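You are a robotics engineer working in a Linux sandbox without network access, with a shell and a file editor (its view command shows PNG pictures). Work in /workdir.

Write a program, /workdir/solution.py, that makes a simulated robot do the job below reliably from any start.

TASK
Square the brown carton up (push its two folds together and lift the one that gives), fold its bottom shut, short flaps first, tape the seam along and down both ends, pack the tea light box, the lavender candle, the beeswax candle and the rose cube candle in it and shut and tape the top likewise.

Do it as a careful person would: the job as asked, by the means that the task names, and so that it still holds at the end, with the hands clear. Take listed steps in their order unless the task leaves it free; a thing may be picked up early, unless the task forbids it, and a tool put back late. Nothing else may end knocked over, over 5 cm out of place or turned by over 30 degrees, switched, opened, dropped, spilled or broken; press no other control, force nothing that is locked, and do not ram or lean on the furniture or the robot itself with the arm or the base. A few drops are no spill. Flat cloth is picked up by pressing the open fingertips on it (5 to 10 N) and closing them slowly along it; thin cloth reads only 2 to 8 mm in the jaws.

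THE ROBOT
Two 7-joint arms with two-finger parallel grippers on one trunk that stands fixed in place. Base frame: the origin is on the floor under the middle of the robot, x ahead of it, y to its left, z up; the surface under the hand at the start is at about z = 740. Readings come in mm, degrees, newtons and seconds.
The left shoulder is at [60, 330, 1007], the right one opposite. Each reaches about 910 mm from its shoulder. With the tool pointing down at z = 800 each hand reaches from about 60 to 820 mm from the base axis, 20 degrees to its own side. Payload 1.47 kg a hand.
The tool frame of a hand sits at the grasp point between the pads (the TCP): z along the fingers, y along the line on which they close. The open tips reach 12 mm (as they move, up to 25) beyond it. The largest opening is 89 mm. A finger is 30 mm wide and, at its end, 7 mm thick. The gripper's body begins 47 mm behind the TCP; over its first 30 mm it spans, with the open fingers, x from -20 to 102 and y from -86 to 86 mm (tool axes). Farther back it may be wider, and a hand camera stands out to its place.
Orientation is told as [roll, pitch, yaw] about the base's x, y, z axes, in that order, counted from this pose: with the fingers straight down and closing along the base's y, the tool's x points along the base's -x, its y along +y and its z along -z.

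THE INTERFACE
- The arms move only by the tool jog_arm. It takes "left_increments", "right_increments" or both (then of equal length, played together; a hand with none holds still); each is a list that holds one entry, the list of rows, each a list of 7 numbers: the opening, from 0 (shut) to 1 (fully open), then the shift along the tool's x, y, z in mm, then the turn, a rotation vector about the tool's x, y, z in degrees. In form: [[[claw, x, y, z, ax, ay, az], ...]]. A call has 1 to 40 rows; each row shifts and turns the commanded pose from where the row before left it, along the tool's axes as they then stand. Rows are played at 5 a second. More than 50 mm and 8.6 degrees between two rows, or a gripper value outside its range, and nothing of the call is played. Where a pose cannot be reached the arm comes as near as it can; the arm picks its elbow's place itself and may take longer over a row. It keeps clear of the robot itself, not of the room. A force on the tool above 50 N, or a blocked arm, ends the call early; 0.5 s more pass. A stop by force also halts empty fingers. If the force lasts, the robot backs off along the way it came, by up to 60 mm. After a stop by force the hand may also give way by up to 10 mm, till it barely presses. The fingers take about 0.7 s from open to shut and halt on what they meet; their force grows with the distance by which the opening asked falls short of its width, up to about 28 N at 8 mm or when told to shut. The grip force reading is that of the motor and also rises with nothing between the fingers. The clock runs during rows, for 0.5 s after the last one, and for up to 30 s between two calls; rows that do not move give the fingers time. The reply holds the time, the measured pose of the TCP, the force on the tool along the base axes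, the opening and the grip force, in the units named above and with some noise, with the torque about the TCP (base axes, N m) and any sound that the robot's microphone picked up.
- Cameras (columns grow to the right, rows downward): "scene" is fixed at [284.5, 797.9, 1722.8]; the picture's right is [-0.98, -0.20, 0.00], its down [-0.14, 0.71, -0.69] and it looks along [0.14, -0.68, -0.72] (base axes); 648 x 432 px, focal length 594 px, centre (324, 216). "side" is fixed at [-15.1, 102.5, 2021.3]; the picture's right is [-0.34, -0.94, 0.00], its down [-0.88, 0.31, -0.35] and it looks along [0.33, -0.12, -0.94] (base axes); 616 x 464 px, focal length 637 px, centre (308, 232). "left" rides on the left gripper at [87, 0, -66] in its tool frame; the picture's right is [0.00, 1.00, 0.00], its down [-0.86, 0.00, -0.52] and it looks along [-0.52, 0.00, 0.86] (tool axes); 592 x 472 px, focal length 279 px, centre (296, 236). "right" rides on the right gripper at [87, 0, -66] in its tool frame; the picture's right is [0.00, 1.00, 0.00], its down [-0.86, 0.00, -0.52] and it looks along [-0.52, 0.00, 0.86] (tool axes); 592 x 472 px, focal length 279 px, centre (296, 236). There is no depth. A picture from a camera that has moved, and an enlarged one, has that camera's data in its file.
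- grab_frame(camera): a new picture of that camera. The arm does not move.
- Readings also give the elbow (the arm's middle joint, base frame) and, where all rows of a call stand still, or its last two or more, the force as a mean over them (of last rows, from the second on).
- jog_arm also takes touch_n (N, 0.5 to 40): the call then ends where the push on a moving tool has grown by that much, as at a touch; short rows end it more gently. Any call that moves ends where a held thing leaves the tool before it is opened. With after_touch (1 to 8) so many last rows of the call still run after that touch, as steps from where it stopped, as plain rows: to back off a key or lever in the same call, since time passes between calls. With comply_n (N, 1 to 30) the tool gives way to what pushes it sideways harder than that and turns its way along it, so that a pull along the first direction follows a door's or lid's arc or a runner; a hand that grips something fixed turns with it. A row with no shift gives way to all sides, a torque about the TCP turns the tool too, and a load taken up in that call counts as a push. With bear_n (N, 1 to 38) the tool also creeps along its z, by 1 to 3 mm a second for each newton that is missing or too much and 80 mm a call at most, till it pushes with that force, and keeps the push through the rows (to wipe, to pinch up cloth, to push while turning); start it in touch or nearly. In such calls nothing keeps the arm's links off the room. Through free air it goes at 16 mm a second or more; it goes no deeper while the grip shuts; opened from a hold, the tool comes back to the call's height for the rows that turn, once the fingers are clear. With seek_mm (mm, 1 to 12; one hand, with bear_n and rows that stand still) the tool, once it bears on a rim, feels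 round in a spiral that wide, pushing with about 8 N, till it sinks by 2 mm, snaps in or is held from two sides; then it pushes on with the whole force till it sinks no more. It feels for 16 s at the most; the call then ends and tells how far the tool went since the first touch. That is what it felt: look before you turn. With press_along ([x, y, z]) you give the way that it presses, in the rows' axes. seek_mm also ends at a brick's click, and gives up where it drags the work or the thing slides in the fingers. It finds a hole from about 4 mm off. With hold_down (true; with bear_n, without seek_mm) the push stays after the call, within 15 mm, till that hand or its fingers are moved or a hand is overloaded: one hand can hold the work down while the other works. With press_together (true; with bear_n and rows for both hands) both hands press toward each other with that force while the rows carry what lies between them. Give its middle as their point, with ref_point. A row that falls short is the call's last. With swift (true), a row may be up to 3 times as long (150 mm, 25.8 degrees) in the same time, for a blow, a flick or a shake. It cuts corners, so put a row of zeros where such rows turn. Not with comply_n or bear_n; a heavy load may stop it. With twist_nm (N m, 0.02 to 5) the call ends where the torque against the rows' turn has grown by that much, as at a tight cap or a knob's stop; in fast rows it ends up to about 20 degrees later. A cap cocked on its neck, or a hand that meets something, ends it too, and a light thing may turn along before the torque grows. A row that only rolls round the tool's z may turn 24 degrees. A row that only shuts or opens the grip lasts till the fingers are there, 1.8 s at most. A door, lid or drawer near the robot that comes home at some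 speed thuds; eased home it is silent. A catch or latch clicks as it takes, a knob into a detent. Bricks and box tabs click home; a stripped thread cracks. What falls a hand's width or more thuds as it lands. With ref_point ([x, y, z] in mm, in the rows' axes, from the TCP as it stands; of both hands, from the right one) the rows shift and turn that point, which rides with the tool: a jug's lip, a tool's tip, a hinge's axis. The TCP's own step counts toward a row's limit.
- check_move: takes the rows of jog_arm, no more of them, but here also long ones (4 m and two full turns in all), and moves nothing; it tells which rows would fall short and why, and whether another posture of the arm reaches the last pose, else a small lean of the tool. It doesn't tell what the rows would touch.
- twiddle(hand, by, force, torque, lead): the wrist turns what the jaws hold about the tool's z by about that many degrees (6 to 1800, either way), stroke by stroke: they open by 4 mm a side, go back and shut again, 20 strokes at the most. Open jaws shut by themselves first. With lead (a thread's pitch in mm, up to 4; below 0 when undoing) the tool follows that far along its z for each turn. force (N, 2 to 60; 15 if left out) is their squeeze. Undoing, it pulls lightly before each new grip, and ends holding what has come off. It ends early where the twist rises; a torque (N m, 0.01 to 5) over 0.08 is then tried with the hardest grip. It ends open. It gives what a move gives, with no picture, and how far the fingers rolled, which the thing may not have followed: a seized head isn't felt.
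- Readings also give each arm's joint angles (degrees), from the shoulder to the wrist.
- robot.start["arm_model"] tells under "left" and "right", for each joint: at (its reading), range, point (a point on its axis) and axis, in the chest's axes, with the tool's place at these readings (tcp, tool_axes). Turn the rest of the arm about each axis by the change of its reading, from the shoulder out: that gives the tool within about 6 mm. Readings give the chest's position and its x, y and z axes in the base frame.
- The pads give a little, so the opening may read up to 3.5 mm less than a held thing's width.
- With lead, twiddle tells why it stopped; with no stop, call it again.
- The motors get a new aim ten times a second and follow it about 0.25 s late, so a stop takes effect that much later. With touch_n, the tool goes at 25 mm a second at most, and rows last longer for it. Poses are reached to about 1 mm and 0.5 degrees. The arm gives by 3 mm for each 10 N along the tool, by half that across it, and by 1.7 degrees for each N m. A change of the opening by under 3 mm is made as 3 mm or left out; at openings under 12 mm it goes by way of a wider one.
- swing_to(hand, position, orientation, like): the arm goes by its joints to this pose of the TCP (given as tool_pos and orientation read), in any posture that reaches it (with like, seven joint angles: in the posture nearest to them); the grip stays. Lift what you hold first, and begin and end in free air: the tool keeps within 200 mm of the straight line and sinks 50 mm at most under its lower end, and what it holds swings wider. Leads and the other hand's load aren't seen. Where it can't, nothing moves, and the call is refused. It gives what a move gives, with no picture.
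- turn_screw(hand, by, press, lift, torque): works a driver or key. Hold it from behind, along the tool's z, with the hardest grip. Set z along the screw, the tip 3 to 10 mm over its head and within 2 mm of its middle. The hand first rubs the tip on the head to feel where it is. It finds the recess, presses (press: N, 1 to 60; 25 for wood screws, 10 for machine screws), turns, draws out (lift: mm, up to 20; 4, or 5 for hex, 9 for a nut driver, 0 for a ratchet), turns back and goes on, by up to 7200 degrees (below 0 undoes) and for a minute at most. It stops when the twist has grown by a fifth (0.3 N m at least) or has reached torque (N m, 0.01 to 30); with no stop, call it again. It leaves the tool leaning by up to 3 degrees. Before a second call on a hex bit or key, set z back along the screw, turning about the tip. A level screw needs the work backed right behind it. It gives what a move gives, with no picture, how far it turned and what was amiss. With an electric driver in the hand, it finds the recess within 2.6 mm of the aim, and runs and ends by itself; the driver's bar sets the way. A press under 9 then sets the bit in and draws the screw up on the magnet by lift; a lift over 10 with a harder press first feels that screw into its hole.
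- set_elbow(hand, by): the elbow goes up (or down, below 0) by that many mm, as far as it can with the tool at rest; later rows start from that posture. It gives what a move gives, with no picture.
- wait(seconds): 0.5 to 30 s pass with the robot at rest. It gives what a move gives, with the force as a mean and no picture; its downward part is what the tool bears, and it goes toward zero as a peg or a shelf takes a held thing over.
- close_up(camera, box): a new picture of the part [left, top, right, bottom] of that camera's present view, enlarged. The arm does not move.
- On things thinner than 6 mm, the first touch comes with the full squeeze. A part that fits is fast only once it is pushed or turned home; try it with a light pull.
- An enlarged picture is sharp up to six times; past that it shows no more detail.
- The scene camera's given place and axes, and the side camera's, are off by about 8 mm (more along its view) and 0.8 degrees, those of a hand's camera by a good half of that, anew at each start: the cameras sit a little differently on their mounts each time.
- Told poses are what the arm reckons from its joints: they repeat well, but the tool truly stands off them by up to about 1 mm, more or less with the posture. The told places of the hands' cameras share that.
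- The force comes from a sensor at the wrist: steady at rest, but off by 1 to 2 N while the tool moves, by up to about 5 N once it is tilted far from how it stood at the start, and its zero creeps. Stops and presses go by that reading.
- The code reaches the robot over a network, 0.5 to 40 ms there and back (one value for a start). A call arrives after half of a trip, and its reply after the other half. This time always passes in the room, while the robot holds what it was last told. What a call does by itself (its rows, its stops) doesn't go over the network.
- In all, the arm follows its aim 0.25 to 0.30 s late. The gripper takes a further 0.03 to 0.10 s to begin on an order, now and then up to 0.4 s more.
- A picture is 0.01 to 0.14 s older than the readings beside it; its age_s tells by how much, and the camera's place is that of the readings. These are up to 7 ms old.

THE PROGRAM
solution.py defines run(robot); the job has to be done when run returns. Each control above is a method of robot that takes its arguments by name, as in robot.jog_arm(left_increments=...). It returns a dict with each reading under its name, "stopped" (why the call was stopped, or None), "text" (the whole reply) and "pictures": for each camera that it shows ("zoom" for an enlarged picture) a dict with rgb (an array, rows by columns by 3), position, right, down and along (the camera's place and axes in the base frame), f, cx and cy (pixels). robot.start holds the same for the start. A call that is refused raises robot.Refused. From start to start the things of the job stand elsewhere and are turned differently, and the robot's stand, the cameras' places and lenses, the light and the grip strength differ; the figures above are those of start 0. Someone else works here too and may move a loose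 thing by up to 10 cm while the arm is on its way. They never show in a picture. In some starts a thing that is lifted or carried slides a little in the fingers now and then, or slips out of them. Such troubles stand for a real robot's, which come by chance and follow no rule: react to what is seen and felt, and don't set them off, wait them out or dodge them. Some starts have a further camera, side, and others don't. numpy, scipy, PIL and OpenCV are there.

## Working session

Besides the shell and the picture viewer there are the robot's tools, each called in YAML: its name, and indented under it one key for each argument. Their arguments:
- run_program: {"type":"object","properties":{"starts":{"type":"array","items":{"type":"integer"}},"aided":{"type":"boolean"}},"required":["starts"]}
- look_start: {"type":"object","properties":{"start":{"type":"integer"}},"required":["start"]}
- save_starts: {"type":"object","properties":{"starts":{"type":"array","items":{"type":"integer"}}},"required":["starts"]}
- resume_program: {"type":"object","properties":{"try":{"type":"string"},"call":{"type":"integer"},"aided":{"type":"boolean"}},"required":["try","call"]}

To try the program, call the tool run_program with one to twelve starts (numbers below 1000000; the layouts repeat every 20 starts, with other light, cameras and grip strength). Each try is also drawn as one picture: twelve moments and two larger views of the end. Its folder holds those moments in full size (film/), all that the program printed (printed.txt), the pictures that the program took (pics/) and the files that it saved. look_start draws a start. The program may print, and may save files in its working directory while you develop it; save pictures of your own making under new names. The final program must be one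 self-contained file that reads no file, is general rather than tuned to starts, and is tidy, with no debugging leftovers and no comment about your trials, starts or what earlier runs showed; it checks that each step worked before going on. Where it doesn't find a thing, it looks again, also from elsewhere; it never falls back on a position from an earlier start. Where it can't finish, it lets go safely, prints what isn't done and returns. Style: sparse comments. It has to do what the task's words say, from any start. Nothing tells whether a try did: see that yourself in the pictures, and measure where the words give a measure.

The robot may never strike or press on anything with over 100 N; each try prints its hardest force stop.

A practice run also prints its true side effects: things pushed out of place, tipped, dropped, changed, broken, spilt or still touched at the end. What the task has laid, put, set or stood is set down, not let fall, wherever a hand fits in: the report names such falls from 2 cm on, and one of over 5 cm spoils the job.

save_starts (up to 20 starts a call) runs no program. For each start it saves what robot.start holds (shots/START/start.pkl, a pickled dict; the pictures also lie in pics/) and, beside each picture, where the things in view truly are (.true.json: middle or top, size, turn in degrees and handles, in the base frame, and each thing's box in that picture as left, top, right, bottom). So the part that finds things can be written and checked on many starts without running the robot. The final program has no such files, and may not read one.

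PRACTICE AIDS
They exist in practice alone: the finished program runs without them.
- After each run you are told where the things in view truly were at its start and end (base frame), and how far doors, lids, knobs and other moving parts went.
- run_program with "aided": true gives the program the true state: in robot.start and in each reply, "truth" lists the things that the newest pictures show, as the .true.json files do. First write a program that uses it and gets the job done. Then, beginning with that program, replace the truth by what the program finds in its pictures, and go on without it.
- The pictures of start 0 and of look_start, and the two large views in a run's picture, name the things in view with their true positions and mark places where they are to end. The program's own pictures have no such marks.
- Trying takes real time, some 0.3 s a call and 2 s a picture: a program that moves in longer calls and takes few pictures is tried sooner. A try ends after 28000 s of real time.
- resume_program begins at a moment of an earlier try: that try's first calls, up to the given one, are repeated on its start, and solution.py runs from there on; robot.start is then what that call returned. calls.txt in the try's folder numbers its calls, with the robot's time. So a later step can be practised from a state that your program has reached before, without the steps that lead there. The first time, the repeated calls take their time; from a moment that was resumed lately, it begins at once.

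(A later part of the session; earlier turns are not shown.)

```bash
cd /workdir && ls && wc -l src/*.py && cat src/30_bench.py
```

```text
armgap.py
build.py
col.py
dims.py
dry.sh
ed.py
fake.py
fault.py
fitk.py
flip.py
ikfit.py
jl.py
kin.py
lay
lay.py
mont.py
old
p.sh
pics
q.sh
reach.py
rect.py
runs
scan1.py
scan2.py
scan3.py
scan4.py
scan5.py
scan6.py
scan7.py
scan8.py
shots
sj.py
slot.py
solution.py
src
src_v1
src_v2
src_v3
start0
sweep.py
t.py
t2.py
t_ik.py
tmap.py
tools.py
tv.py
v
vis.py
  360 src/10_core.py
  168 src/20_things.py
  360 src/25_eyes.py
  356 src/30_bench.py
  661 src/40_job.py
   95 src/80_dev.py
 2000 total


# ---------------------------------------------------------------- moving about the table

STATION, HEADING = vec(485, -125, TABLE), -70.0
# Viewpoints of both hands: x, distance from the middle of the work, heading of the camera's side, tilt.
SURVEY = ((540, 155, 20, 0), (500, 250, 90, -31), (470, 155, 80, 0), (430, 155, 120, -10))
SEARCH = ((360, 340, 90, -20), (640, 340, 60, -20), (650, 170, 45, -15), (340, 180, 90, 0))
LIKE = 0.35
SQUARE = 72


class Bench:
    """What lies on the table, and ways for the hands among it."""

    def __init__(self, robot):
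        self.body = Body(robot)
        self.eyes = Eyes(self.body)
        self.box = Carton(STATION, HEADING)
        self.loose = {name: Thing(name, STATION, 0) for name in ("gun", *GOODS)}
        self.table = self.station = self.bed = self.gun_place = self.looked = None
        self.held, self.taken, self.taken_at, self.doubts = {}, None, None, []

    def floor(self, p, R):
        """Lowest safe height of a travelling TCP."""
        if self.table is None:
            return HOME["left"][0][2]
        balls, radii = hand_balls(p, R, SPAN)
        heights = self.box.height() - 8 * np.maximum(self.box.gap(balls) - radii - 23, 0)
        heights = np.maximum(heights, self.table.height(balls, radii))
        return TABLE + np.max(heights + radii + 28 - (balls - p)[:, 2])

    def laden(self, p, R):
        return self.floor(p, R) + 25

    def room(self, p, R, opening, but):
        """How near the hand comes to the things on the table."""
        balls, radii = hand_balls(p, R, opening)
        gaps = [thing.distance(balls) for thing in (self.box, *self.loose.values()) if thing is not but]
        gaps.append(self.table.gap("tall", balls) + 0.4 * (balls[:, 2] - TABLE))
        return np.min(gaps - radii)

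    def play(self, *paths, **options):
        stopped = self.body.play(*paths, **options)
        for hand, width in list(self.held.items()):
            if not self.body.grips(hand, width):
                del self.held[hand]
                self.body.play(self.body.path(hand).rest(3, width + 9))
                raise Slipped(f"the {self.taken.name} has slipped out of the fingers")
        return stopped

    def drive(self, *paths, **options):
        """Like play, but a contact that ends on the way is no reason to stop."""
        while True:
            stopped = self.play(*paths, **options)
            if not stopped or "left the tool" not in stopped:
                return stopped
            done = min(self.body.played, len(paths[0].rows) - 1)
            for path in paths:
                p, R, grip = path.rows[done]
                path.rows = self.body.path(path.hand).to(p, R, grip * SPAN, rows=3).rows + path.rows[done + 1:]

    def push(self, *paths, **options):
        stopped = self.drive(*paths, **options)
        if stopped:
            raise Trouble(stopped)

    def travel(self, hand, p, R, opening=None):
        return self.body.path(hand).over(p, R, opening, self.floor)

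    def both(self, *stages, speed=60.0, **options):
        """Move both hands in step through stages, each a function of the hand."""
        paths = [self.body.path(hand) for hand in HANDS]
        for stage in stages:
            goals = [stage(hand) for hand in HANDS]
            rows = max(path.count(*goal[:2], speed) for path, goal in zip(paths, goals))
            for path, goal in zip(paths, goals):
                path.to(*goal, speed=speed, rows=rows)
        self.push(*[path.rest(2) for path in paths], **options)

    def tour(self, hand, *poses):
        """A path through these poses and home."""
        path = self.travel(hand, *poses[0])
        for pose in poses[1:]:
            path.to(*pose)
        return path.over(*HOME[hand], floor=self.floor)

    def park(self, *hands):
        away = [hand for hand in hands if np.linalg.norm(self.body.aim[hand][0] - HOME[hand][0]) > 5]
        if away:
            self.push(*[self.travel(hand, *HOME[hand]).rest(1) for hand in away])

    def retire(self, hand):
        """Take a hand home, by the joints from where it gets no further."""
        self.drive(self.travel(hand, *HOME[hand]).rest(1))
        self.body.unwind(hand)

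    def gather(self, *stages, lookout=None):
        """Ready both arms for these stages, look at the carton and go to the first stage."""
        body, lookout = self.body, lookout or self.overlook

        def tour(hand):
            return self.tour(hand, *[stage(hand) for stage in (lookout, *stages, self.overlook)])

        def hover(p, R, opening):
            return vec(p[0], p[1], max(p[2], self.floor(p, R), TABLE + self.box.height() + 45)), R, opening

        cramped = [hand for hand in HANDS if not body.at_ease(tour(hand))]
        self.park(*cramped)
        for hand in cramped:
            body.limber([tour(hand)])
        if self.looked is not body.last:
            self.inspect(15, lookout)
        if self.intruders():
            raise Trouble("something lies in the way")
        self.push(*[self.travel(hand, *hover(*stages[0](hand))).rest(2) for hand in HANDS])
        self.both(stages[0], speed=25, touch_n=10)
        body.tare(*HANDS)

    def grasp(self, hand, thing, pose, width, squeeze):
        """Look at a thing from above and take it in the hand; the pose is a function of where it lies."""
        body, (p, R) = self.body, pose(thing)
        self.push(self.travel(hand, p + Z * 90, R, max(width + 18, 50)).rest(2))
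        p, R = pose(thing.adopt(self.follow(thing, [self.eyes.view(hand)], 15)))
        self.push(body.path(hand).to(p + Z * 40, R, speed=120).rest(1))
        if self.touch_down(hand, 5, p) > 4:
            raise Trouble(f"the fingers do not get round the {thing.name}")
        self.push(body.path(hand).rest(5, width - squeeze))
        if abs(body.opening(hand) - width - 1) > 3.5:
            self.push(body.path(hand).rest(4, width + 25))
            raise Trouble(f"the {thing.name} is not between the fingers")
        self.held[hand], self.taken, self.taken_at = width, thing, (p, R)
        away = level(heading(p - self.box.p)) * 20 * (self.box.gap(thing.outline()).min() < 12)
        self.push(body.path(hand).by(Z * 5, speed=25).by(away + Z * 5, speed=30).by(Z * 60, speed=80).rest(1))

    def touch_down(self, hand, force, *points, beyond=0.0):
        """Lower a hand through points until it is stopped for good; returns how far above the last one that is."""
        body, height = self.body, np.inf
        body.tare(hand)
        for _ in range(6):
            before, path = height, body.path(hand)
            for point in points:
                if point[2] + beyond < path.p[2]:
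                    path.to(point + Z * beyond, speed=25)
            touched = self.play(path.to(points[-1] - Z * beyond, speed=9), touch_n=force)
            height = body.pose(hand)[0][2] - points[-1][2]
            note(f"touch {bool(touched)} {height:.1f} {body.force(hand)}", touched and height > 3)
            if not touched or height < 3 or before - height < 1.5:
                break
        return height

    def release(self, hand, opening):
        body = self.body
        self.push(body.path(hand).to(body.pose(hand)[0], speed=20))
        del self.held[hand]
        self.push(body.path(hand).rest(4, opening).by(-body.aim[hand][1][:, 2] * 25, speed=30).by(Z * 30, speed=80))

    def put_back(self):
        """Set whatever is still held down where it was taken."""
        for hand, width in list(self.held.items()):
            p, R = self.taken_at

            def floor(q, axes):
                return max(self.laden(q, axes), p[2] + min(1.5 * np.linalg.norm((q - p)[:2]), 340))

            self.retire(OTHER[hand])
            self.push(self.body.path(hand).over(p + Z * 60, R, floor=floor, speed=120).rest(1))
            self.touch_down(hand, 3, p, beyond=7)
            self.release(hand, width + 20)

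    def bear(self, hand, direction, force, give):
        """Creep along a direction until the hand presses with that force."""
        body = self.body
        for _ in range(7):
            missing = force + body.force(hand) @ direction
            if abs(missing) < 0.12 * force:
                return
            self.push(body.path(hand).by(direction * np.clip(missing * give, -5, 5), speed=12).rest(2))
        raise Trouble("the carton does not bear the hand")

    # ------------------------------------------------------------ looking

    def scan(self, viewpoints):
        views = []
        for x, y, yaw, tilt in viewpoints:
            paths = []
            for hand in HANDS:
                side = level(yaw * SIDE[hand])
                paths.append(self.travel(hand, vec(x, y * SIDE[hand] - 130, TABLE + 310), leaning(side, side, tilt), SPAN))
            self.push(*[path.rest(2) for path in paths])
            views += [self.eyes.view(hand) for hand in HANDS]
        return views

    def survey(self, *things):
        """Look the table over for these things, from further places if need be; returns the pictures."""
        for hand in HANDS:
            self.body.unwind(hand)
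        views = self.scan(SURVEY)
        if self.table is None:
            self.eyes.calibrate(views)
        missing = [thing for thing in things if not self.pick_out(thing, views)]
        if missing:
            views += self.scan(SEARCH)
        for thing in missing:
            if not self.pick_out(thing, views):
                raise Trouble(f"the {thing.name} is not found")
        return views

    def pick_out(self, thing, views):
        shapes = [thing.but(**change) for change in [{}] + self.doubts * (thing is self.box)]
        scores = [discover(shape, views) for shape in shapes]
        found = shapes[np.argmax(scores)]
        note(f"found {thing.name} {np.array(scores) * 100} {error(found)}", self.table or max(scores) < 0.55)
        if max(scores) > LIKE:
            self.update(thing, found)
            vars(thing).update(vars(found.place(thing.p, thing.yaw)))
        return max(scores) > LIKE

    def take_stock(self):
        """Find the carton and all that is still loose."""
        body, things = self.body, (self.box, *self.loose.values())
        if self.table is None:
            self.push(*[body.path(hand).by(Z * max(0, TABLE + 330 - body.aim[hand][0][2])).rest(1) for hand in HANDS])
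            self.table = Table(self.survey(*things), things)
            self.gun_place = self.loose["gun"].but()
            self.station = self.choose_station()
        else:
            self.put_back()
            for hand in sorted(HANDS, key=lambda hand: -body.aim[hand][0][2]):
                self.retire(hand)
            self.survey(*things)
        self.taken, self.doubts = None, []
        if self.box.shear < SQUARE:
            self.bed = self.choose_bed() if self.box.shear < 10 else self.box.but()

    def overlook(self, hand):
        out = -self.box.u * SIDE[hand]
        p, R = self.box.p + out * 170 + Z * max(self.box.height() + 110, 220), leaning(out, out, 15)
        wrist = p - R[:, 2] * 270 - SHOULDER[hand]
        return p - level(heading(wrist)) * max(np.linalg.norm(wrist) - 650, 0), R, SPAN

    def inspect(self, slack=40, lookout=None):
        """Look at the carton from either end and bring its pose up to date; returns the pictures."""
        self.push(*[self.travel(hand, *(lookout or self.overlook)(hand)).rest(2) for hand in HANDS])
        views = [self.eyes.view(hand) for hand in HANDS]
        self.box.adopt(self.follow(self.box, views, slack))
        self.looked = self.body.last
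        for thing in self.loose.values():
            found = thing.but()
            if vacated(thing, views) and fit(found, views, 112, 42) > LIKE + 0.2 and found.apart(thing) > 12:
                note(f"NOTICED {thing.name} {found.apart(thing):.0f} {error(found)}")
                self.update(thing, found)
        return views

    def update(self, thing, found):
        if thing.name == "gun" and thing is not self.taken and found.apart(thing) > 25:
            self.gun_place = found.but()
        thing.adopt(found)

    @staticmethod
    def follow(thing, views, slack):
        found, score = sighting(thing, views)
        note(f"see {thing.name} {score:.2f} {found.apart(thing):.0f} {error(found)}")
        if score < LIKE or found.apart(thing) > slack:
            raise Trouble(f"the {thing.name} is not where it was")
        return found

    # ------------------------------------------------------------ finding room

    def choose_station(self):
        """The place for the carton that is easy to reach and has the most room."""
        def cost(station):
            base, flaps = (station.but(shear=90, pitch=pitch).outline() for pitch in (-90, 0))
            hands = np.array([station.at(u, 180) for u in (-120, -60, 0, 120)])
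            short = [25 - self.table.gap("edge", base).min(), 20 - self.table.gap("clutter", flaps).min(),
                     10 - self.table.gap("tall", hands).min()]
            inside = {name: self.work_gap(station, name, thing.outline()) == 0 for name, thing in self.loose.items()}
            crowd = 12 * sum(map(np.any, inside.values())) + 150 * inside["gun"].any() + 5 * inside["gun"].sum()
            return 4 * np.maximum(short, 0).sum() + crowd + np.sum(((station.p - STATION)[:2] / (8, 14)) ** 2)

        return min((Carton(STATION + (x, y, 0), HEADING) for x in range(-20, 31, 10) for y in range(-50, 31, 10)), key=cost)

    def choose_bed(self):
        """Where to square the carton: where it lies, unless the hands have no room or reach there."""
        def cost(bed):
            tips, rim = np.array([bed.at(-175, 0), bed.at(185, 35), bed.at(185, -35)]), bed.outline()
            short = [240 - reach("left", bed.at(-313, 0)), reach("left", bed.at(-130, 0)) - 640,
                     278 - reach("right", bed.at(200, 0)), reach("right", bed.at(230, 0)) - 630,
                     20 - self.table.gap("edge", tips).min(), 25 - self.table.gap("clutter", tips).min(),
                     70 - self.table.gap("tall", tips).min()]
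            if bed.apart(self.box):
                short += [8, 10 - self.table.gap("clutter", rim).min()]
            gun = self.loose["gun"]
            crowd = sum(12 for thing in self.loose.values() if self.bed_gap(bed, thing.outline()).min() == 0)
            return 8 * np.maximum(short, 0).sum() + crowd + 6 * (self.bed_gap(bed, gun.outline()) == 0).sum() + bed.apart(self.box) / 2

        return min((self.box.but(p=self.box.p + (x, y, 0), yaw=self.box.yaw + spin)
                    for x in range(-120, 121, 20) for y in range(-120, 121, 20) for spin in (-16, -8, 0, 8, 16)), key=cost)

    @staticmethod
    def bed_gap(bed, points):
        return bed.zone_gap(points, (-185, 0, 80, 110), (180, 0, 54, 140), (0, 0, 332, 244))

    @staticmethod
    def work_gap(station, name, points):
        if name == "gun":
            return station.zone_gap(points, (0, 0, 370, 250))
        return station.zone_gap(points, (0, 0, 250, 336), (-130, 35, 80, 250), (130, -30, 80, 230))

    def keep_out(self, name, points):
        """Distance of points of a loose thing from where the hands and the carton have to go next."""
        gaps = [np.maximum(self.box.gap(points) - 6, 0)]
        if self.box.shear < SQUARE:
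            gaps.append(self.bed_gap(self.bed, points))
        elif self.box.apart(self.station) > 25 and name != "gun":
            gaps.append(self.station.zone_gap(points, (0, 0, 250, 270)))
        else:
            gaps.append(self.work_gap(self.station, name, points))
        if name == "gun":
            gaps.append(np.maximum(reach("right", points) - 285, 0))
        return np.min(gaps, 0)

    def intruders(self):
        return [thing for name, thing in self.loose.items()
                if not self.box.contains(thing) and self.keep_out(name, thing.outline()).min() == 0]

    def free_spot(self, thing, *teams):
        """The thing as it would lie at the nearest place that is out of the way and handy for one team of hands."""
        gun = thing.name == "gun"
        places = GRID[::2, ::2].reshape(-1, 3)
        places = places[np.linalg.norm(places - thing.p, axis=1) < (160 if gun else 600)]
        least, wanted = ((6, 0, 8, -40, 15, 20), (12, 12, 20, 0, 30, 50)) if gun else ((6, 0, 20, 2, 20, 35), (15, 15, 40, 25, 40, 80))

        def effort(hand, alone):
            x, y, _ = (places - SHOULDER[hand]).T
            inward = np.degrees(np.arctan2(-y * SIDE[hand], x))
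            here = np.maximum(np.abs(reach(hand, places) - 490), 8 * (inward - 40))
            return np.maximum(here, reach(hand, thing.p) * alone - 530)

        strain = np.min([np.max([effort(hand, len(team) == 1) for hand in team], 0) for team in teams], 0)
        berth, options = {"gun": 25, "carton": 45 * (self.box.shear >= SQUARE and not gun)}, []
        for spin in (0, 90) if thing.name == "tea" else (0,):
            points = thing.but(yaw=thing.yaw + spin).outline() + (places - thing.p)[:, None]
            others = np.min([other.gap(points) - berth.get(other.name, 0)
                             for other in (self.box, *self.loose.values()) if other is not thing], 0)
            gaps = [self.keep_out(thing.name, points), self.work_gap(self.station, thing.name, points), others]
            gaps = np.min(gaps + [self.table.gap(kind, points) for kind in ("edge", "clutter", "tall")], 2).T
            cost = np.linalg.norm(places - thing.p, axis=1) / 2 + spin + 3 * np.maximum(wanted - gaps, 0).sum(1)
            cost += 300 * (gaps[:, 1] < 5) + 4 * np.maximum(strain - 140, 0)
            cost[(gaps < least).any(1) | (strain > 260)] = np.inf
            options.append((cost.min(), spin, places[cost.argmin()]))
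        cost, spin, p = min(options)
        if np.isinf(cost):
            raise Trouble(f"there is no room for the {thing.name}")
        note(f"spot {thing.name} {thing.p[:2].round()} -> {p[:2]} {spin} {cost:.0f}")
        return thing.but(p=p, yaw=thing.yaw + spin)
```

```bash
cd /workdir && cat src/40_job.py | head -420
```

```text
# ---------------------------------------------------------------- the job

# Heights of the left and right fingertips at the two folds, counted from the creases, in the order that they are tried.
KEYS = ((0.4, 0.4), (-0.4, 1.0), (1.2, 0.0), (-1.1, 1.6))
# Place in the carton (along, across) and the hand's roll and tilt there.
SLOTS = {"tea": (-68, 8, 26, 12), "lavender": (5, 31, 0, 20), "beeswax": (1, -32, 0, 4), "rose": (70, -5, -26, 10)}
# Marks of the roller: along the seam, above the top, and the gun's lean.
TAIL = 45.0
TAPING = ((-145, 95, -10), (-132, -TAIL, -10), (-110, -TAIL, -10), (-110, 12, -10), (-35, 12, 0), (40, 12, 20),
          (40, 12, 52), (110, 12, 52), (110, -TAIL, 52), (110, -TAIL, 35), (122, 20, 45))
WAY_BACK = ((100, 28, 45), (41, 28, 45), (40, 28, 20), (-35, 50, 0), TAPING[0])


class Job(Bench):
    def __init__(self, robot):
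        super().__init__(robot)
        self.gun_grip, self.keys, self.pressure = GUN_GRIP, list(KEYS), 1.0
        self.ends, self.packed, self.mishaps = 1, [], 0

    def steps(self):
        def shut(end):
            return [(f"fold the {end}'s short flaps", self.fold_short), (f"fold the {end}'s long flaps", self.fold_long),
                    (f"tape the {end}", self.tape)]

        return [("square the carton up", self.square), ("turn its bottom up", lambda: self.turn_over(-90)),
                *shut("bottom"), ("turn it upright", lambda: self.turn_over(-270)), ("open its top wide", self.spread_long),
                *[(f"pack the {name}", functools.partial(self.pack, name)) for name in SLOTS],
                *shut("top"), ("put the tape gun back", self.finish)]

    def attempt(self, step):
        """Do a step, taking stock anew after each mishap; returns whether it is done."""
        for self.mishaps in range(6):
            try:
                if self.mishaps or self.table is None:
                    self.take_stock()
                self.make_room()
                step()
                return True
            except (Trouble, self.body.robot.Refused) as trouble:
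                print("Trouble:", trouble)
        return False

    def give_up(self):
        """Put back whatever is still held and take the hands away, as far as the arms allow."""
        for action in (self.put_back, *[functools.partial(self.retire, hand) for hand in HANDS]):
            try:
                action()
            except (Trouble, self.body.robot.Refused) as trouble:
                print("Trouble:", trouble)

    def clear_away(self):
        for thing in self.intruders():
            if thing.name == "gun":
                self.shift_gun(self.free_spot(thing, ["right"]))
            else:
                self.shift_good(self.free_spot(thing, ["left"], ["right"]))

    def make_room(self):
        """Move loose things out of the way, and a squared carton to where it is worked on."""
        self.clear_away()
        if self.box.shear >= SQUARE and self.box.apart(self.station) > 25:
            self.handle(self.box.but().adopt(self.station))
            self.clear_away()

    # ------------------------------------------------------------ squaring

    def feel_table(self, hand):
        """Lower the fingertips onto the table; returns how much higher it reads than expected."""
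        body = self.body
        start = body.aim[hand][0]
        if not body.play(body.path(hand).by(-Z * 14, speed=5), touch_n=2.0):
            raise Trouble("the table is not felt")
        p, R = body.pose(hand)
        rise = p[2] - against(Z * TABLE, Z, R, body.opening(hand))[0][2]
        if rise > 3:
            raise Trouble("a fingertip has come down on something")
        self.push(body.path(hand).to(start, speed=30).rest(1))
        body.tare(hand)
        return rise

    def slide_flat(self, goal):
        """Slide the flat carton along under the fingertips of both hands."""
        box = self.box
        inset = np.clip(reach("right", box.at(115, 0)) - 590, 0, 50)

        def press(f, height):
            def stage(hand):
                out = -level(box.yaw + f * (goal.yaw - box.yaw)) * SIDE[hand]
                point = box.p + f * (goal.p - box.p) + out * (80 + inset * SIDE[hand]) + Z * height
                return against(point, Z, leaning(out, out, 8), 60.0)
            return stage

        self.gather(press(0, 25), press(1, 10))
        height = 13
        while sum(self.body.force(hand)[2] for hand in HANDS) < 14 and height > 4:
            height -= 1.5
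            self.both(press(0, height), speed=15)
        note(f"slide {height} {self.body.force('left')} {self.body.force('right')}")
        self.both(*[press(f, height) for f in (0.25, 0.5, 0.75, 1)], speed=25)
        self.both(press(1, 30), speed=25)
        self.bed = box.adopt(goal).but()

    def square(self):
        """Stop the left fold with one hand, and with the other lead the right one up and over, so that it stays."""
        body, box = self.body, self.box
        if box.shear >= SQUARE:
            return
        if box.apart(self.bed) > 15:
            self.slide_flat(self.bed)

        def fold(angle):
            before, after = np.interp([box.shear, angle], [30, 80], [0, 65])
            return box.at(after - before - LONG - SHORT * cos(box.shear), 0)

        def mark(hand, angle):
            u = box.u
            if hand == "right":
                R = leaning(u, u, 6)
                point = fold(angle) + u * 2 * LONG + Z * CARD + 2 * SHORT * (u * cos(angle) + Z * sin(angle))
                return point - R @ vec(-15, 0, tip(60)), R, 60.0
            tilt = np.clip(angle - 48, 5, 50)
            R = leaning(box.v, -u, tilt)
            point = fold(angle) - u * CARD * sin(angle) + Z * max(CARD, 1 + 14 * sin(tilt))
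            return point - 7 * (u * cos(tilt) + Z * sin(tilt)) - R[:, 2] * tip(0), R, 0.0

        def beside(gap, *rises):
            def stage(hand):
                p, R, opening = mark(hand, box.shear)
                return p - box.u * SIDE[hand] * gap + Z * rises[HANDS.index(hand)], R, opening
            return stage

        def lag(hand, angle):
            return (body.pose(hand)[0] - mark(hand, angle)[0]) @ box.u

        def swing(start, end, force, hands=HANDS):
            """Lead the lifted fold round its hinge with a thrust along the rising wall; returns the slack between the hands."""
            along = box.u * cos(start) + Z * sin(start)
            extra = np.clip((force - body.force("right") @ along) * np.interp(start, [20, 80], [0.55, 0.35]), -12, 12)
            paths = [body.path(hand) for hand in hands]
            for path in paths:
                before = path.p - mark(path.hand, start)[0]
                if path.hand == "right":
                    after = turn(box.v, start - end) @ before - along * extra
                else:
                    after = before * max(cos(end), 0.2) / max(cos(start), 0.2) + box.u * extra * cos(start)
                for f in np.linspace(0.2, 1, 5):
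                    p, R, _ = mark(path.hand, start + f * (end - start))
                    path.row(p + f * after + (1 - f) * before, R)
            self.push(*[path.rest(2) for path in paths])
            note(f"sq {end} F={body.force('right') @ (box.u * cos(end) + Z * sin(end)):.1f} du={lag('right', end) - lag('left', end):.1f} dz={(body.pose('right')[0] - mark('right', end)[0])[2]:.1f} {(body.pose('left')[0] - mark('left', end)[0])[2]:.1f} {state()}", end in (22, 60, 97, 133))
            return lag("right", end) - lag("left", end)

        def prise():
            self.both(beside(7, 5, 2), speed=25, touch_n=10)
            body.tare(*HANDS)
            rises = [self.feel_table(hand) + key for hand, key in zip(HANDS, self.keys[0])]
            self.both(beside(7, *rises), beside(-5, *rises), speed=15)
            note(f"folds {np.array(rises)} {lag('left', 2):.1f} {lag('right', 2):.1f}")
            if abs(lag("right", 2) - lag("left", 2)) > 6:
                self.both(beside(10, *rises))
                raise Trouble("the folds are not felt")
            box.place(box.at(lag("left", 2), 0), box.yaw)
            tight = swing(2, 2, 24)
            swing(2, 8, 24)
            swing(8, 14, 22)
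            if swing(14, 22, 18) < tight + 3:
                swing(22, 30, 11)
                return
            swing(22, 22, 30)
            if swing(22, 30, 30) > tight + 5:
                swing(30, 16, 14)
                swing(16, 2, 8)
                self.both(beside(10, *rises), speed=20)
                self.keys.append(self.keys.pop(0))
                raise Trouble("the fold does not give")
            swing(30, 30, 12)

        self.gather(beside(7, 70, 70), *[functools.partial(mark, angle=a) for a in (box.shear, 60, 97)],
                    lookout=beside(7, 150, 150))
        self.doubts = [{"shear": shear} for shear in (2, 20, 40, 60, 90)]
        if box.shear < 10:
            prise()
        else:
            self.both(beside(7, 0, 20))
            self.both(beside(-3, 0, 8), beside(-3, 0, -2), speed=15)
        for start, end in itertools.pairwise(np.linspace(30 if box.shear < 10 else box.shear, 90, 7)):
            swing(start, end, 10 if start < 70 else 12)
        swing(90, 97, 12)
        swing(97, 97, 12)
        away = body.path("left").by(-box.u * 12, speed=10)
        self.push(away.by(Z * 165 - box.u * 60, R=leaning(box.v, -box.u, 35)))
        for step in ((97, 104, 9), (104, 111, 7), (111, 118, 5), (118, 125, 4), (125, 133, 4)):
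            swing(*step, ["right"])
        body.wait(10)
        path = body.path("right")
        ahead = path.p - mark("right", 133)[0]
        for back in range(1, 44):
            path.row(mark("right", 133 - back)[0] + ahead + Z * back / 10)
        self.push(path.by(Z * 50))
        box.place(fold(90) + box.u * (LONG - 15), box.yaw).shear = 90
        measure_shear(box, self.inspect(60))
        note(f"squared {box.shear} {error(box)} {state()}")
        self.doubts = []
        if box.shear < SQUARE:
            raise Trouble("the carton does not stay square")

    # ------------------------------------------------------------ handling the box with both hands

    def handle(self, goal):
        """Take the box between its end walls, turn it about its length as far as the goal is, and set it down there."""
        body, box = self.body, self.box
        sweep = goal.pitch - box.pitch
        pitches, top = ({"left": 25, "right": 56}, 150) if sweep else ({"left": -15, "right": -10}, box.waist() + 70)
        count = int(max(abs(sweep) / 5, abs(goal.yaw - box.yaw) / 4, 2))

        def hold(f, height, gap):
            def stage(hand):
                u = level(box.yaw + f * (goal.yaw - box.yaw))
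                out, pitch = -u * SIDE[hand], turn(u, pitches[hand] + f * sweep)
                point = box.p + f * (goal.p - box.p) + Z * height + out * (LONG + CARD + gap) - pitch @ Z * 15 * sin(22)
                return against(point, out, pitch @ leaning(out, out, 22), 53.0 - 7 * SIDE[hand])
            return stage

        def carry(gap):
            return [hold(f, top, gap) for f in np.linspace(0, 1, count + 1)] + [hold(1, goal.waist() + 12, gap)]

        def squeeze():
            return (body.force("right") - body.force("left")) @ unit(body.aim["right"][0] - body.aim["left"][0]) / 2

        def set_down(f, height, gap):
            self.both(hold(f, height, gap), speed=20)
            self.both(hold(f, height, 3), speed=10)
            self.both(hold(f, height, 18), hold(f, height + 20, 30))

        start, gap = box.waist(), -1.5
        self.gather(hold(0, start + 20, 30), hold(0, start, 0), *carry(0), hold(1, goal.waist(), -3),
                    hold(1, goal.waist() + 20, 30))
        self.both(hold(0, start, 18), speed=100)
        self.doubts = [{"pitch": goal.pitch}]
        wanted = 5 + 0.7 * len(self.packed)
        try:
            self.both(hold(0, start, gap), speed=25)
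            while squeeze() < wanted:
                gap -= min(2.5, 0.45 * (wanted + 2 - squeeze()))
                if gap < -11:
                    raise Trouble("the carton is not felt between the hands")
                self.both(hold(0, start, gap), speed=25)
            note(f"squeeze {gap:.1f} {squeeze():.1f} {state()}")
            self.both(*carry(gap), speed=80)
        except Trouble:
            p, R = body.aim["right"]
            stages = carry(gap)[:-1]
            misses = [np.linalg.norm(stage("right")[0] - p) + 300 * np.abs(stage("right")[1] - R).max() for stage in stages]
            self.both(*stages[max(np.argmin(misses) - 1, 0)::-1], hold(0, start + 12, gap))
            set_down(0, start, gap)
            raise
        note(f"carried {squeeze():.1f} {state()}")
        set_down(1, goal.waist(), gap)
        self.box, self.doubts = goal, [{"pitch": box.pitch}]
        self.inspect()
        self.doubts = []

    def turn_over(self, pitch):
        while self.box.pitch > pitch:
            self.handle(self.box.but(pitch=self.box.pitch - 90).adopt(self.station))

    # ------------------------------------------------------------ flaps

    def check_flaps(self, which, expected, low, high):
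        """Look at these upper flaps after bending them; returns their angles."""
        box = self.box
        setattr(box, box.upper_end(), tuple(expected if k in which else a for k, a in enumerate(box.upper_flaps())))
        angles = measure_flaps(box, self.inspect(), which, low, high)
        note(f"flaps {angles} {state(True)}")
        return angles

    def fold_short(self):
        box = self.box

        def press(angle, gap=0.0):
            def stage(hand):
                out = -box.u * SIDE[hand]
                normal = out * cos(angle) + Z * sin(angle)
                lever = np.interp(angle, [0, 30, 68, 100], [50, 42, 38, 44])
                point = box.p + out * LONG + Z * (box.rim() - 4) + lever * (Z * cos(angle) - out * sin(angle))
                return against(point + normal * (CARD + gap), normal, leaning(out, out, 22), 0.0)
            return stage

        self.gather(press(0, 28), press(135))
        self.both(*[press(a) for a in (0, 5, 10, 15)], speed=25)
        self.both(*[press(a) for a in range(20, 156, 5)])
        note(f"short {state(True)}")
        self.body.wait(12 + 3 * self.mishaps)
        self.both(*[press(a) for a in range(150, 60, -6)], press(60, 30))
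        box.shear = 90
        if min(self.check_flaps((1, 3), 90, 0, 112)) < 83 - self.mishaps:
            raise Trouble("a short flap does not stay down")

    def at_long_flaps(self, across, above, facing, splay=0.4):
        """Stage with a fingertip's corner on either side of the box, placed from the flap's hinge."""
        box = self.box

        def stage(hand):
            out, aside = box.v * SIDE[hand], -box.u * SIDE[hand]
            R = leaning(aside, unit(aside + splay * out), 43)
            corner = vec(15, 7 * facing * np.sign(out @ R[:, 1]), tip(0))
            return box.p + out * (SHORT + across) + Z * (box.rim() + above) - R @ corner, R, 0.0
        return stage

    def spread_long(self):
        def press(angle, gap=0.0):
            lever = np.interp(angle, [0, 60], [52, 46])
            return self.at_long_flaps(lever * sin(angle) - gap * cos(angle), lever * cos(angle) + gap * sin(angle) + 2, 1)

        self.gather(self.at_long_flaps(-22, 87, 1), press(0, 22), press(128))
        self.both(press(0, 22))
        self.both(*[press(a) for a in (0, 5, 10, 15)], speed=25)
        self.both(*[press(a) for a in range(20, 129, 6)])
        note(f"spread {state(True)}")
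        self.body.wait(8)
        self.both(*[press(a) for a in range(120, 30, -10)], press(35, 30))
        if max(self.check_flaps((0, 2), -74, -100, 0)) > -55:
            raise Trouble("a long flap does not stay open")

    def fold_long(self):
        def press(angle, gap=0.0):
            if angle < 0:
                return self.at_long_flaps(CARD + gap - FLAP * sin(angle), FLAP * cos(angle) - 18, -1, 0.4 + 0.3 * sin(angle))
            lever, off = np.interp(angle, [0, 70], [47, 43]), CARD + gap
            return self.at_long_flaps(off * cos(angle) - lever * sin(angle), lever * cos(angle) + off * sin(angle), -1)

        start = -90 if min(self.box.upper_flaps()) < -15 else 0
        self.gather(press(start, 25 + start / 7), press(0), press(90))
        self.both(*[press(a) for a in range(start, 16, 5)], speed=25)
        self.both(*[press(a) for a in range(20, 91, 5)])
        note(f"long {state(True)}")
        self.body.wait(8)
        self.both(*[press(a) for a in range(80, 10, -10)], press(20, 30))
        if min(self.check_flaps((0, 2), 42, -30, 80)) < 23:
            raise Trouble("a long flap does not stay bent")

    def beside_seam(self, height):
        box = self.box
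        R = tool_axes(box.u * 0.58 - box.v * 0.5 - Z * 0.64, box.u)
        corner = vec(*(np.sign(-R[2, :2]) * (15, 7)), tip(0))
        return box.at(-70, 58, box.rim() + height) - R @ corner, R, 0.0

    def hold_shut(self):
        """With a finger of the left hand on each long flap, shut them and hold the box down."""
        body, box = self.body, self.box
        R = leaning(box.u, -box.u, 30)

        def press(angle, gap=0.0):
            opening = min(SPAN, 2 * (SHORT - 48 * sin(angle) + CARD * cos(angle)))
            return against(box.at(-50, 0, box.rim() + 48 * cos(angle) + CARD * sin(angle) + gap), Z, R, opening)

        self.push(self.travel("left", *press(30, 70)).rest(2))
        self.follow(box, [self.eyes.view("left")], 12)
        self.push(body.path("left").to(*press(30, 30)).rest(1))
        body.tare("left")
        path = body.path("left")
        for angle in range(30, 91, 4):
            path.to(*press(angle), speed=50)
        self.push(path.by(-Z * 3).rest(2))
        self.bear("left", -Z, 22, 0.35)
        note(f"held {body.pose('left')[0] - press(90)[0]} {state(True)}")
        if abs(body.pose("left")[0][2] - press(90)[0][2]) > 9:
            raise Trouble("the long flaps do not lie flat")

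    def hold_aside(self):
        """Make way for the roller and hold the box down beside the seam."""
        body = self.body
        self.push(body.path("left").by(Z * 15, speed=20).by(Z * 15).to(*self.beside_seam(27)).by(-Z * 15).rest(2))
        body.tare("left")
        self.push(body.path("left").by(-Z * 13, speed=20).rest(2))
        self.bear("left", -Z, 22, 0.45)

    # ------------------------------------------------------------ the tape gun

    def gun_hold(self, place):
        at, R = self.gun_grip
        return place.p + place.axes @ at, place.axes @ R

    def check_gun(self):
        self.gun_grip = gun_grip(self.eyes.view("right"), *self.body.pose("right"), self.gun_grip)
        note(f"   true grip {gun_true(self)}")

    def take_gun(self, onward, *tilts):
        gun = self.loose["gun"]
        p, leans = gun.at(*GUN_GRIP[0]), [leaning(X, -X, tilt) for tilt in tilts]
        self.park(*HANDS)
        self.body.unwind("left")
        errands = (self.tour("right", *[(q, gun.axes @ R) for q in (p + Z * 100, p, p + Z * 70, onward)]) for R in leans)
        self.gun_grip = GUN_GRIP[0], leans[self.body.limber(errands, tilts)]
        self.grasp("right", gun, self.gun_hold, 21, 21)

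    def put_gun(self, place):
        body = self.body
        p, R = self.gun_hold(place)
        self.push(body.path("right").to(p + Z * 70, R, speed=120).rest(2))
        self.check_gun()
        p, R = self.gun_hold(place)
        self.push(body.path("right").to(p + Z * 22, R, speed=60).rest(1))
        self.touch_down("right", 3, p, beyond=7)
        self.release("right", 50)
        self.loose["gun"].adopt(place)
        self.taken = None
        note(f"gun down {error(place)}")

    def shift_gun(self, place):
        self.take_gun(place.at(*GUN_GRIP[0]), 12, 6, 0)
        self.put_gun(place)

    def gun_pose(self, along, rise, lean):
        """Pose of the right hand that puts the roller at a mark."""
        box = self.box
        nose = box.u * sin(lean) - Z * cos(lean)
        axes = np.column_stack([nose, np.cross(-box.v, nose), -box.v])
```

```bash
cd /workdir && sed -n 415,670p src/40_job.py
```

```text
    def gun_pose(self, along, rise, lean):
        """Pose of the right hand that puts the roller at a mark."""
        box = self.box
        nose = box.u * sin(lean) - Z * cos(lean)
        axes = np.column_stack([nose, np.cross(-box.v, nose), -box.v])
        at, R = self.gun_grip
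        return box.at(-along, 0, box.rim() + CARD / 2 + rise) + axes @ (at - ROLLER), axes @ R, 0.0

    def roller_mark(self):
        box, (p, R), (at, held) = self.box, self.body.pose("right"), self.gun_grip
        axes = R @ held.T
        u, _, z = box.local(p + axes @ (ROLLER - at))
        return vec(-u, z - box.rim() - CARD / 2, heading((-axes[2, 0], axes[:, 0] @ box.u)))

    def gun_room(self, postures):
        """How near the carried gun comes to the carton, the table and the robot in these postures."""
        p, R, joints, _ = self.body.chain["right"].forward(postures)
        balls = p[:, None] + (GUN_BALLS[:, :3] - GUN_GRIP[0]) @ GUN_GRIP[1] @ R.transpose(0, 2, 1)
        arm = np.concatenate([np.linspace(joints[:, i], joints[:, k], 6, axis=1) for i, k in ((1, 3), (3, 5))], 1)
        gaps = [np.linalg.norm(balls[:, :, None] - arm[:, None], axis=3).min(2) - 65,
                np.maximum(balls[..., 0] - 170, balls[..., 2] - 1100),
                np.maximum(self.box.gap(balls), balls[..., 2] - TABLE - self.box.height()),
                balls[..., 2] - TABLE - self.table.height(balls, GUN_BALLS[:, 3])]
        return np.min(gaps - GUN_BALLS[:, 3])

    def taping_posture(self):
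        """The posture to tape from that has the most play and is safe to get to."""
        chain, now = self.body.chain["right"], self.body.joints("right")
        path = Path("right", *self.gun_pose(*TAPING[0]))
        starts = chain.postures(path.p, path.R)
        for mark in TAPING:
            path.to(*self.gun_pose(*mark))
        margins = np.minimum(chain.rehearse(starts.copy(), path.rows), [self.gun_room(np.linspace(now, q, 20)) for q in starts])
        if not len(starts) or margins.max() < 0:
            raise Trouble("the tape gun cannot be brought to the carton")
        best = np.argmax(np.where(margins < 0, -np.inf, margins - np.abs(starts - now).max(1) / 20))
        note(f"glide {now} {starts[best]} {margins[best]:.0f}")
        return starts[best]

    def roll(self, *marks, speed=35.0):
        path = self.body.path("right")
        for mark in marks:
            path.to(*self.gun_pose(*mark), speed=speed)
        self.push(path.rest(2))

    def lay(self, toward, force, *marks):
        """Roll through marks on one face of the box, pressing with that force; returns the last one as commanded."""
        direction, force = -self.box.u * toward[0] + Z * toward[1], force * self.pressure
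        offset = np.zeros(3)
        for mark in marks:
            give = 1.25 if toward[0] else np.interp(mark[2], [0, 52], [0.38, 0.6])
            for _ in range(8):
                self.roll(mark + offset, speed=30)
                missing = force + self.body.force("right") @ direction
                if toward[0]:
                    offset[1] = np.clip(offset[1] + mark[1] - self.roller_mark()[1], -6, 6)
                if abs(missing) < 0.15 * force:
                    break
                offset[:2] += vec(*toward) * np.clip(missing * give, -5, 5)
            else:
                raise Trouble("the roller does not meet the carton")
        note(f"  lay {marks[-1] + offset} {self.roller_mark()} F {self.body.force('right') @ direction:.1f}")
        return marks[-1] + offset

    def run_seam(self):
        """Roll the tape up one end, along the top and down the other end, and cut it there."""
        body = self.body
        self.roll((-132, -TAIL, -10), speed=90)
        self.check_gun()
        body.tare("right")
        wall = self.lay((1, 0), 5.5, (-108, -TAIL, -10), (-108, -28, -10), (-108, -10, -10))[0]
        self.roll((wall - 2, 0, -10), (wall - 2, 12, -10), (wall, 17, -10), (wall + 10, 17, -10), speed=20)
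        rise = self.lay((0, -1), 8, (wall + 14, 10, -10), (-35, 10, 0))[1]
        self.hold_aside()
        rise = self.lay((0, -1), 8, (-35, rise, 0), (0, rise, 10), (40, rise, 20))[1]
        self.roll(*[(40, rise + 8, lean) for lean in range(20, 53, 4)], speed=70)
        self.check_gun()
        body.tare("right")
        rise = self.lay((0, -1), 7, (40, 9, 52), (65, 9, 52), (90, 9, 52))[1]
        sag = self.roller_mark()[1] - 12
        self.roll((103, rise, 52), (107, rise - 4, 52), (107, sag - 12, 52), speed=20)
        wall, depth, _ = self.lay((-1, 0), 5.5, *[(103, sag - depth, 52) for depth in (16, 30, TAIL)])
        body.heard.clear()
        for lean in range(43, 33, -3):
            if "snap" not in body.heard:
                self.roll((wall, depth, lean))
        note(f"  cut {self.roller_mark()} {body.heard}")

    def lift_off(self):
        """Take the gun and the left hand off the box, from wherever they are."""
        along, rise, lean = self.roller_mark()
        if abs(along) > LONG and rise < 15:
            along, lean = np.sign(along) * max(abs(along), 122), 45 if along > 0 else lean
            self.roll((along, rise, lean))
        way = [(along, max(rise, 15 if along > LONG else 28), lean)] + [mark for mark in WAY_BACK[:-1] if mark[0] < along]
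        self.roll(*way[:2], speed=70)
        self.drive(self.body.path("left").by(Z * 12, speed=15).by(Z * 15 + self.box.v * 10))
        self.roll(*way[2:], TAPING[0], speed=140)
        self.park("left")

    def taped(self):
        return min(self.box.upper_flaps()) == 90 and bare_seam(self.box, self.inspect()) <= 18

    def tape(self):
        body, box, gun = self.body, self.box, self.loose["gun"]
        if self.taped():
            return
        aloft = vec(np.clip(gun.at(48, 0)[0], 540, 620), min(gun.at(48, 0)[1], -420), TABLE + 370)
        self.take_gun(aloft, GUN_TILT)
        self.push(body.path("right").to(aloft, speed=120).rest(2))
        posture = body.joints("right")
        try:
            body.glide("right", self.taping_posture())
            try:
                self.check_gun()
                self.hold_shut()
                self.run_seam()
                setattr(box, box.upper_end(), (90, 90, 90, 90))
            finally:
                self.lift_off()
        finally:
            body.glide("right", posture)
            if self.held:
                self.put_gun(gun.but())
        if not self.taped():
            self.pressure += 0.25
            raise Trouble("the tape does not cover the seam and its ends")
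        note(f"taped {state(True)}")

    # ------------------------------------------------------------ the goods

    def convey(self, good, tilts, way_down, nudge, play):
        """Take a good and set it down along way_down(grip), where grip gives the hand's pose on a good; returns the hand."""
        body, width = self.body, GOODS[good.name][1]

        def holding(place, spin, tilt):
            R = leaning(level(place.yaw + spin), -level(place.yaw + spin), tilt)
            return place.at(0, 0, 25) - R[:, 2] * (tip(width) - 8), R

        def errand(hand, grip):
            (p, R), (points, turned) = grip(good), way_down(grip)
            path = self.travel(hand, p + Z * 90, R).to(p).over(points[0], turned, floor=self.laden)
            return path.to(points[-1]).over(*HOME[hand], floor=self.floor)

        def room(grip):
            points, R = way_down(grip)
            poses = [grip(good)] + [(points[-1], R)] * bool(self.box.gap(points[-1]))
            return min(6, *[self.room(*pose, width + 18, good) for pose in poses])

        def lower(points, leeway):
            self.push(body.path(hand).to(points[0], speed=120).rest(1))
            height = self.touch_down(hand, 2.5, *points[1:], beyond=6)
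            if height > 8:
                self.push(body.path(hand).by(Z * 2 + nudge, speed=15))
                height = self.touch_down(hand, 6, *[point + nudge for point in points[1:]], beyond=6)
            note(f"down {good.name} {height:.1f} {body.opening(hand)}")
            if height > leeway:
                raise Trouble(f"the {good.name} does not go down into its place")
            self.release(hand, width + 9)

        def deliver(points, R, leeway):
            self.push(body.path(hand).over(points[0], R, floor=self.laden, speed=160).rest(2))
            if not self.box.gap(points[-1]) and displaced(self.box, self.eyes.view(hand)):
                raise Trouble("the carton is not where it was")
            try:
                lower(points[1:], leeway)
            except Slipped as trouble:
                print("Trouble:", trouble)
            self.push(body.path(hand).by(Z * (points[0] - body.aim[hand][0]), speed=120).rest(2))

        grips = [functools.partial(holding, spin=spin, tilt=tilt) for spin in range(0, 360, good.period or 30) for tilt in tilts]
        grips.sort(key=lambda grip: -grip(good)[1][0, 0])
        merits = {grip: 3 * room(grip) for grip in grips}
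        options = sorted(itertools.product(HANDS, grips), key=lambda option: -merits[option[1]])
        self.park(*HANDS)
        hand, grip = options[body.limber(itertools.starmap(errand, options), [merits[grip] for _, grip in options], play)]
        across = -min(p[1] * SIDE[hand] for p in (good.p, way_down(grip)[0][-1]))
        if across > 30:
            self.push(body.path(OTHER[hand]).by(-Y * SIDE[hand] * (across - 20)))
        self.grasp(hand, good, grip, width, 4)
        p, R = grip(good)
        try:
            deliver(*way_down(grip), 18 if self.mishaps < 3 else 38)
        except Trouble:
            if self.held:
                deliver([p + Z * 90, p + Z * 35, p], R, np.inf)
            raise
        return hand

    def shift_good(self, place):
        def way_down(grip):
            p, R = grip(place)
            return [p + Z * 90, p + Z * 35, p], R

        good = self.loose[place.name]
        hand = self.convey(good, (0, 30), way_down, 0, 0)
        good.adopt(self.follow(place, [self.eyes.view(hand)], 25))

    def pack(self, name):
        box, good = self.box, self.loose[name]
        along, across, roll, tilt = SLOTS[name]
        if not self.packed:
            self.ends = 1 if reach("right", self.loose["tea"].p) < reach("right", self.loose["rose"].p) else -1
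        if not roll:
            along += np.clip(self.packed[0] * self.ends - SLOTS["tea"][0], -2, 4)
        along, roll = along * self.ends, roll * self.ends
        slot = good.but(p=box.at(along, across), yaw=box.yaw + 90)
        inward, rolled = box.u * np.sign(roll), turn(box.v, roll)
        edge = slot.p + inward * GOODS[name][1] / 2

        def way_down(grip):
            p, R = grip(slot, spin=0)
            put = edge + rolled @ (p - edge) + Z * CARD * (2 if roll else 1)
            return [put + inward * 5 + Z * rise for rise in (190, 120, 12)] + [put], rolled @ R

        if not box.contains(good):
            try:
                hand = self.convey(good, [tilt], way_down, 4 * self.ends * box.u, 5 + self.mishaps)
            except OutOfReach:
                self.shift_good(self.free_spot(good, HANDS))
                raise
            found, score = sighting(slot, [self.eyes.view(hand)])
            slot = found if score > LIKE else self.follow(slot, self.inspect(), 60)
            note(f"packed {name} {box.local(slot.p)} {error(slot)}")
        self.packed.append(box.local(slot.p)[0])
        del self.loose[name]

    def finish(self):
        gun, home = self.loose["gun"], self.gun_place
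        places = [home.but(p=home.p + f * (gun.p - home.p)) for f in np.linspace(0, 1, 21)]
        place = next((place for place in places if self.box.gap(place.outline()).min() > 6
                      and self.room(*self.gun_hold(place), 50, gun) > 4), gun)
        if place.apart(gun) > 15:
            self.shift_gun(place)
        self.park(*HANDS)


def run(robot):
    job = Job(robot)
    steps = job.steps()
    for k, (_, step) in enumerate(steps):
        if not job.attempt(step):
            job.give_up()
            print("Not done:", "; ".join(name for name, _ in steps[k:]))
            return
    print("The carton is packed and taped.")
```

```bash
cd /workdir && cat dry.sh && cat build.py && ls runs | tail -20
```

```text
export OMP_NUM_THREADS=1; cd /workdir; (python3 fake.py $1 > /tmp/a 2>&1 & python3 fake.py $2 > /tmp/b 2>&1; wait; cat /tmp/a /tmp/b | sed 's/  */ /g;s/\[ /[/g;s/\.\([] ]\)/\1/g;s/ the / /g' | cut -c1-130 | tr '\n' ';' | sed 's/==/\n==/g')
"""build.py final | dev LAST [statefile]"""
import sys,glob,pickle,zlib,base64,re
s=''.join(open(f).read() for f in sorted(glob.glob('src/[1-7]*.py')))
if sys.argv[1]=='final':
    s=re.sub(r'(?m)^ *note\(.*\n','',s).replace('def view(self, hand, reply=None)','def view(self, hand)').replace('(reply or body.robot.grab_frame(camera=hand))','body.robot.grab_frame(camera=hand)')
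else:
    m=pickle.load(open('shots/0/start.pkl','rb'))['arm_model']
    st=base64.b64encode(zlib.compress(open(sys.argv[3],'rb').read())) if len(sys.argv)>3 else None
    s+=open('src/80_dev.py').read()+f'\nMODEL={m!r}\nLAST={int(sys.argv[2])}\nSTATE={st!r}\n'
open('solution.py','w').write(s)
compile(s,'solution.py','exec')
058_start65
058_start66
058_start69
058_start72
058_start73
058_start76
059_start64
060_start1010
060_start1011
060_start1012
060_start1013
060_start1014
060_start1015
060_start1016
060_start1017
060_start1018
060_start1019
061_start1012
061_start1017
061_start1018
```

```bash
cd /workdir && python3 build.py final && wc -l solution.py && grep -n "note(\|truth\|pickle\|open(" solution.py | head; ls runs/060_start1010 runs/060_start1010/film; cat mont.py
```

```text
1876 solution.py
runs/060_start1010:
calls.txt
film
film.png
pics
printed.txt
solution.py

runs/060_start1010/film:
00_0s.png
01_52s.png
02_94s.png
03_135s.png
04_198s.png
05_282s.png
06_351s.png
07_484s.png
08_670s.png
09_826s.png
10_966s.png
11_1111s.png
import sys
import os
if os.path.exists("/workdir/v/m.png"): os.remove("/workdir/v/m.png")
from PIL import Image, ImageDraw
def mont(files,out,cols=3,scale=1.0):
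    ims=[Image.open(f).convert('RGB') for f in files]
    w=max(i.size[0] for i in ims);h=max(i.size[1] for i in ims)
    rows=(len(ims)+cols-1)//cols
    M=Image.new('RGB',(w*min(cols,len(ims)),h*rows))
    for i,(im,f) in enumerate(zip(ims,files)):
        M.paste(im,((i%cols)*w,(i//cols)*h))
    if scale!=1: M=M.resize((int(M.size[0]*scale),int(M.size[1]*scale)),Image.LANCZOS)
    d=ImageDraw.Draw(M)
    for i,f in enumerate(files):
        x,y=(i%cols)*w*scale,(i//cols)*h*scale
        t=f.split('/')[-1][:-4]
        d.rectangle([x,y,x+6*len(t)+4,y+12],fill=(0,0,0)); d.text((x+2,y),t,fill=(255,255,0))
    M.save(out)
if __name__=='__main__':
    mont(sys.argv[3:],'v/m.png',int(sys.argv[1]),float(sys.argv[2]))
```

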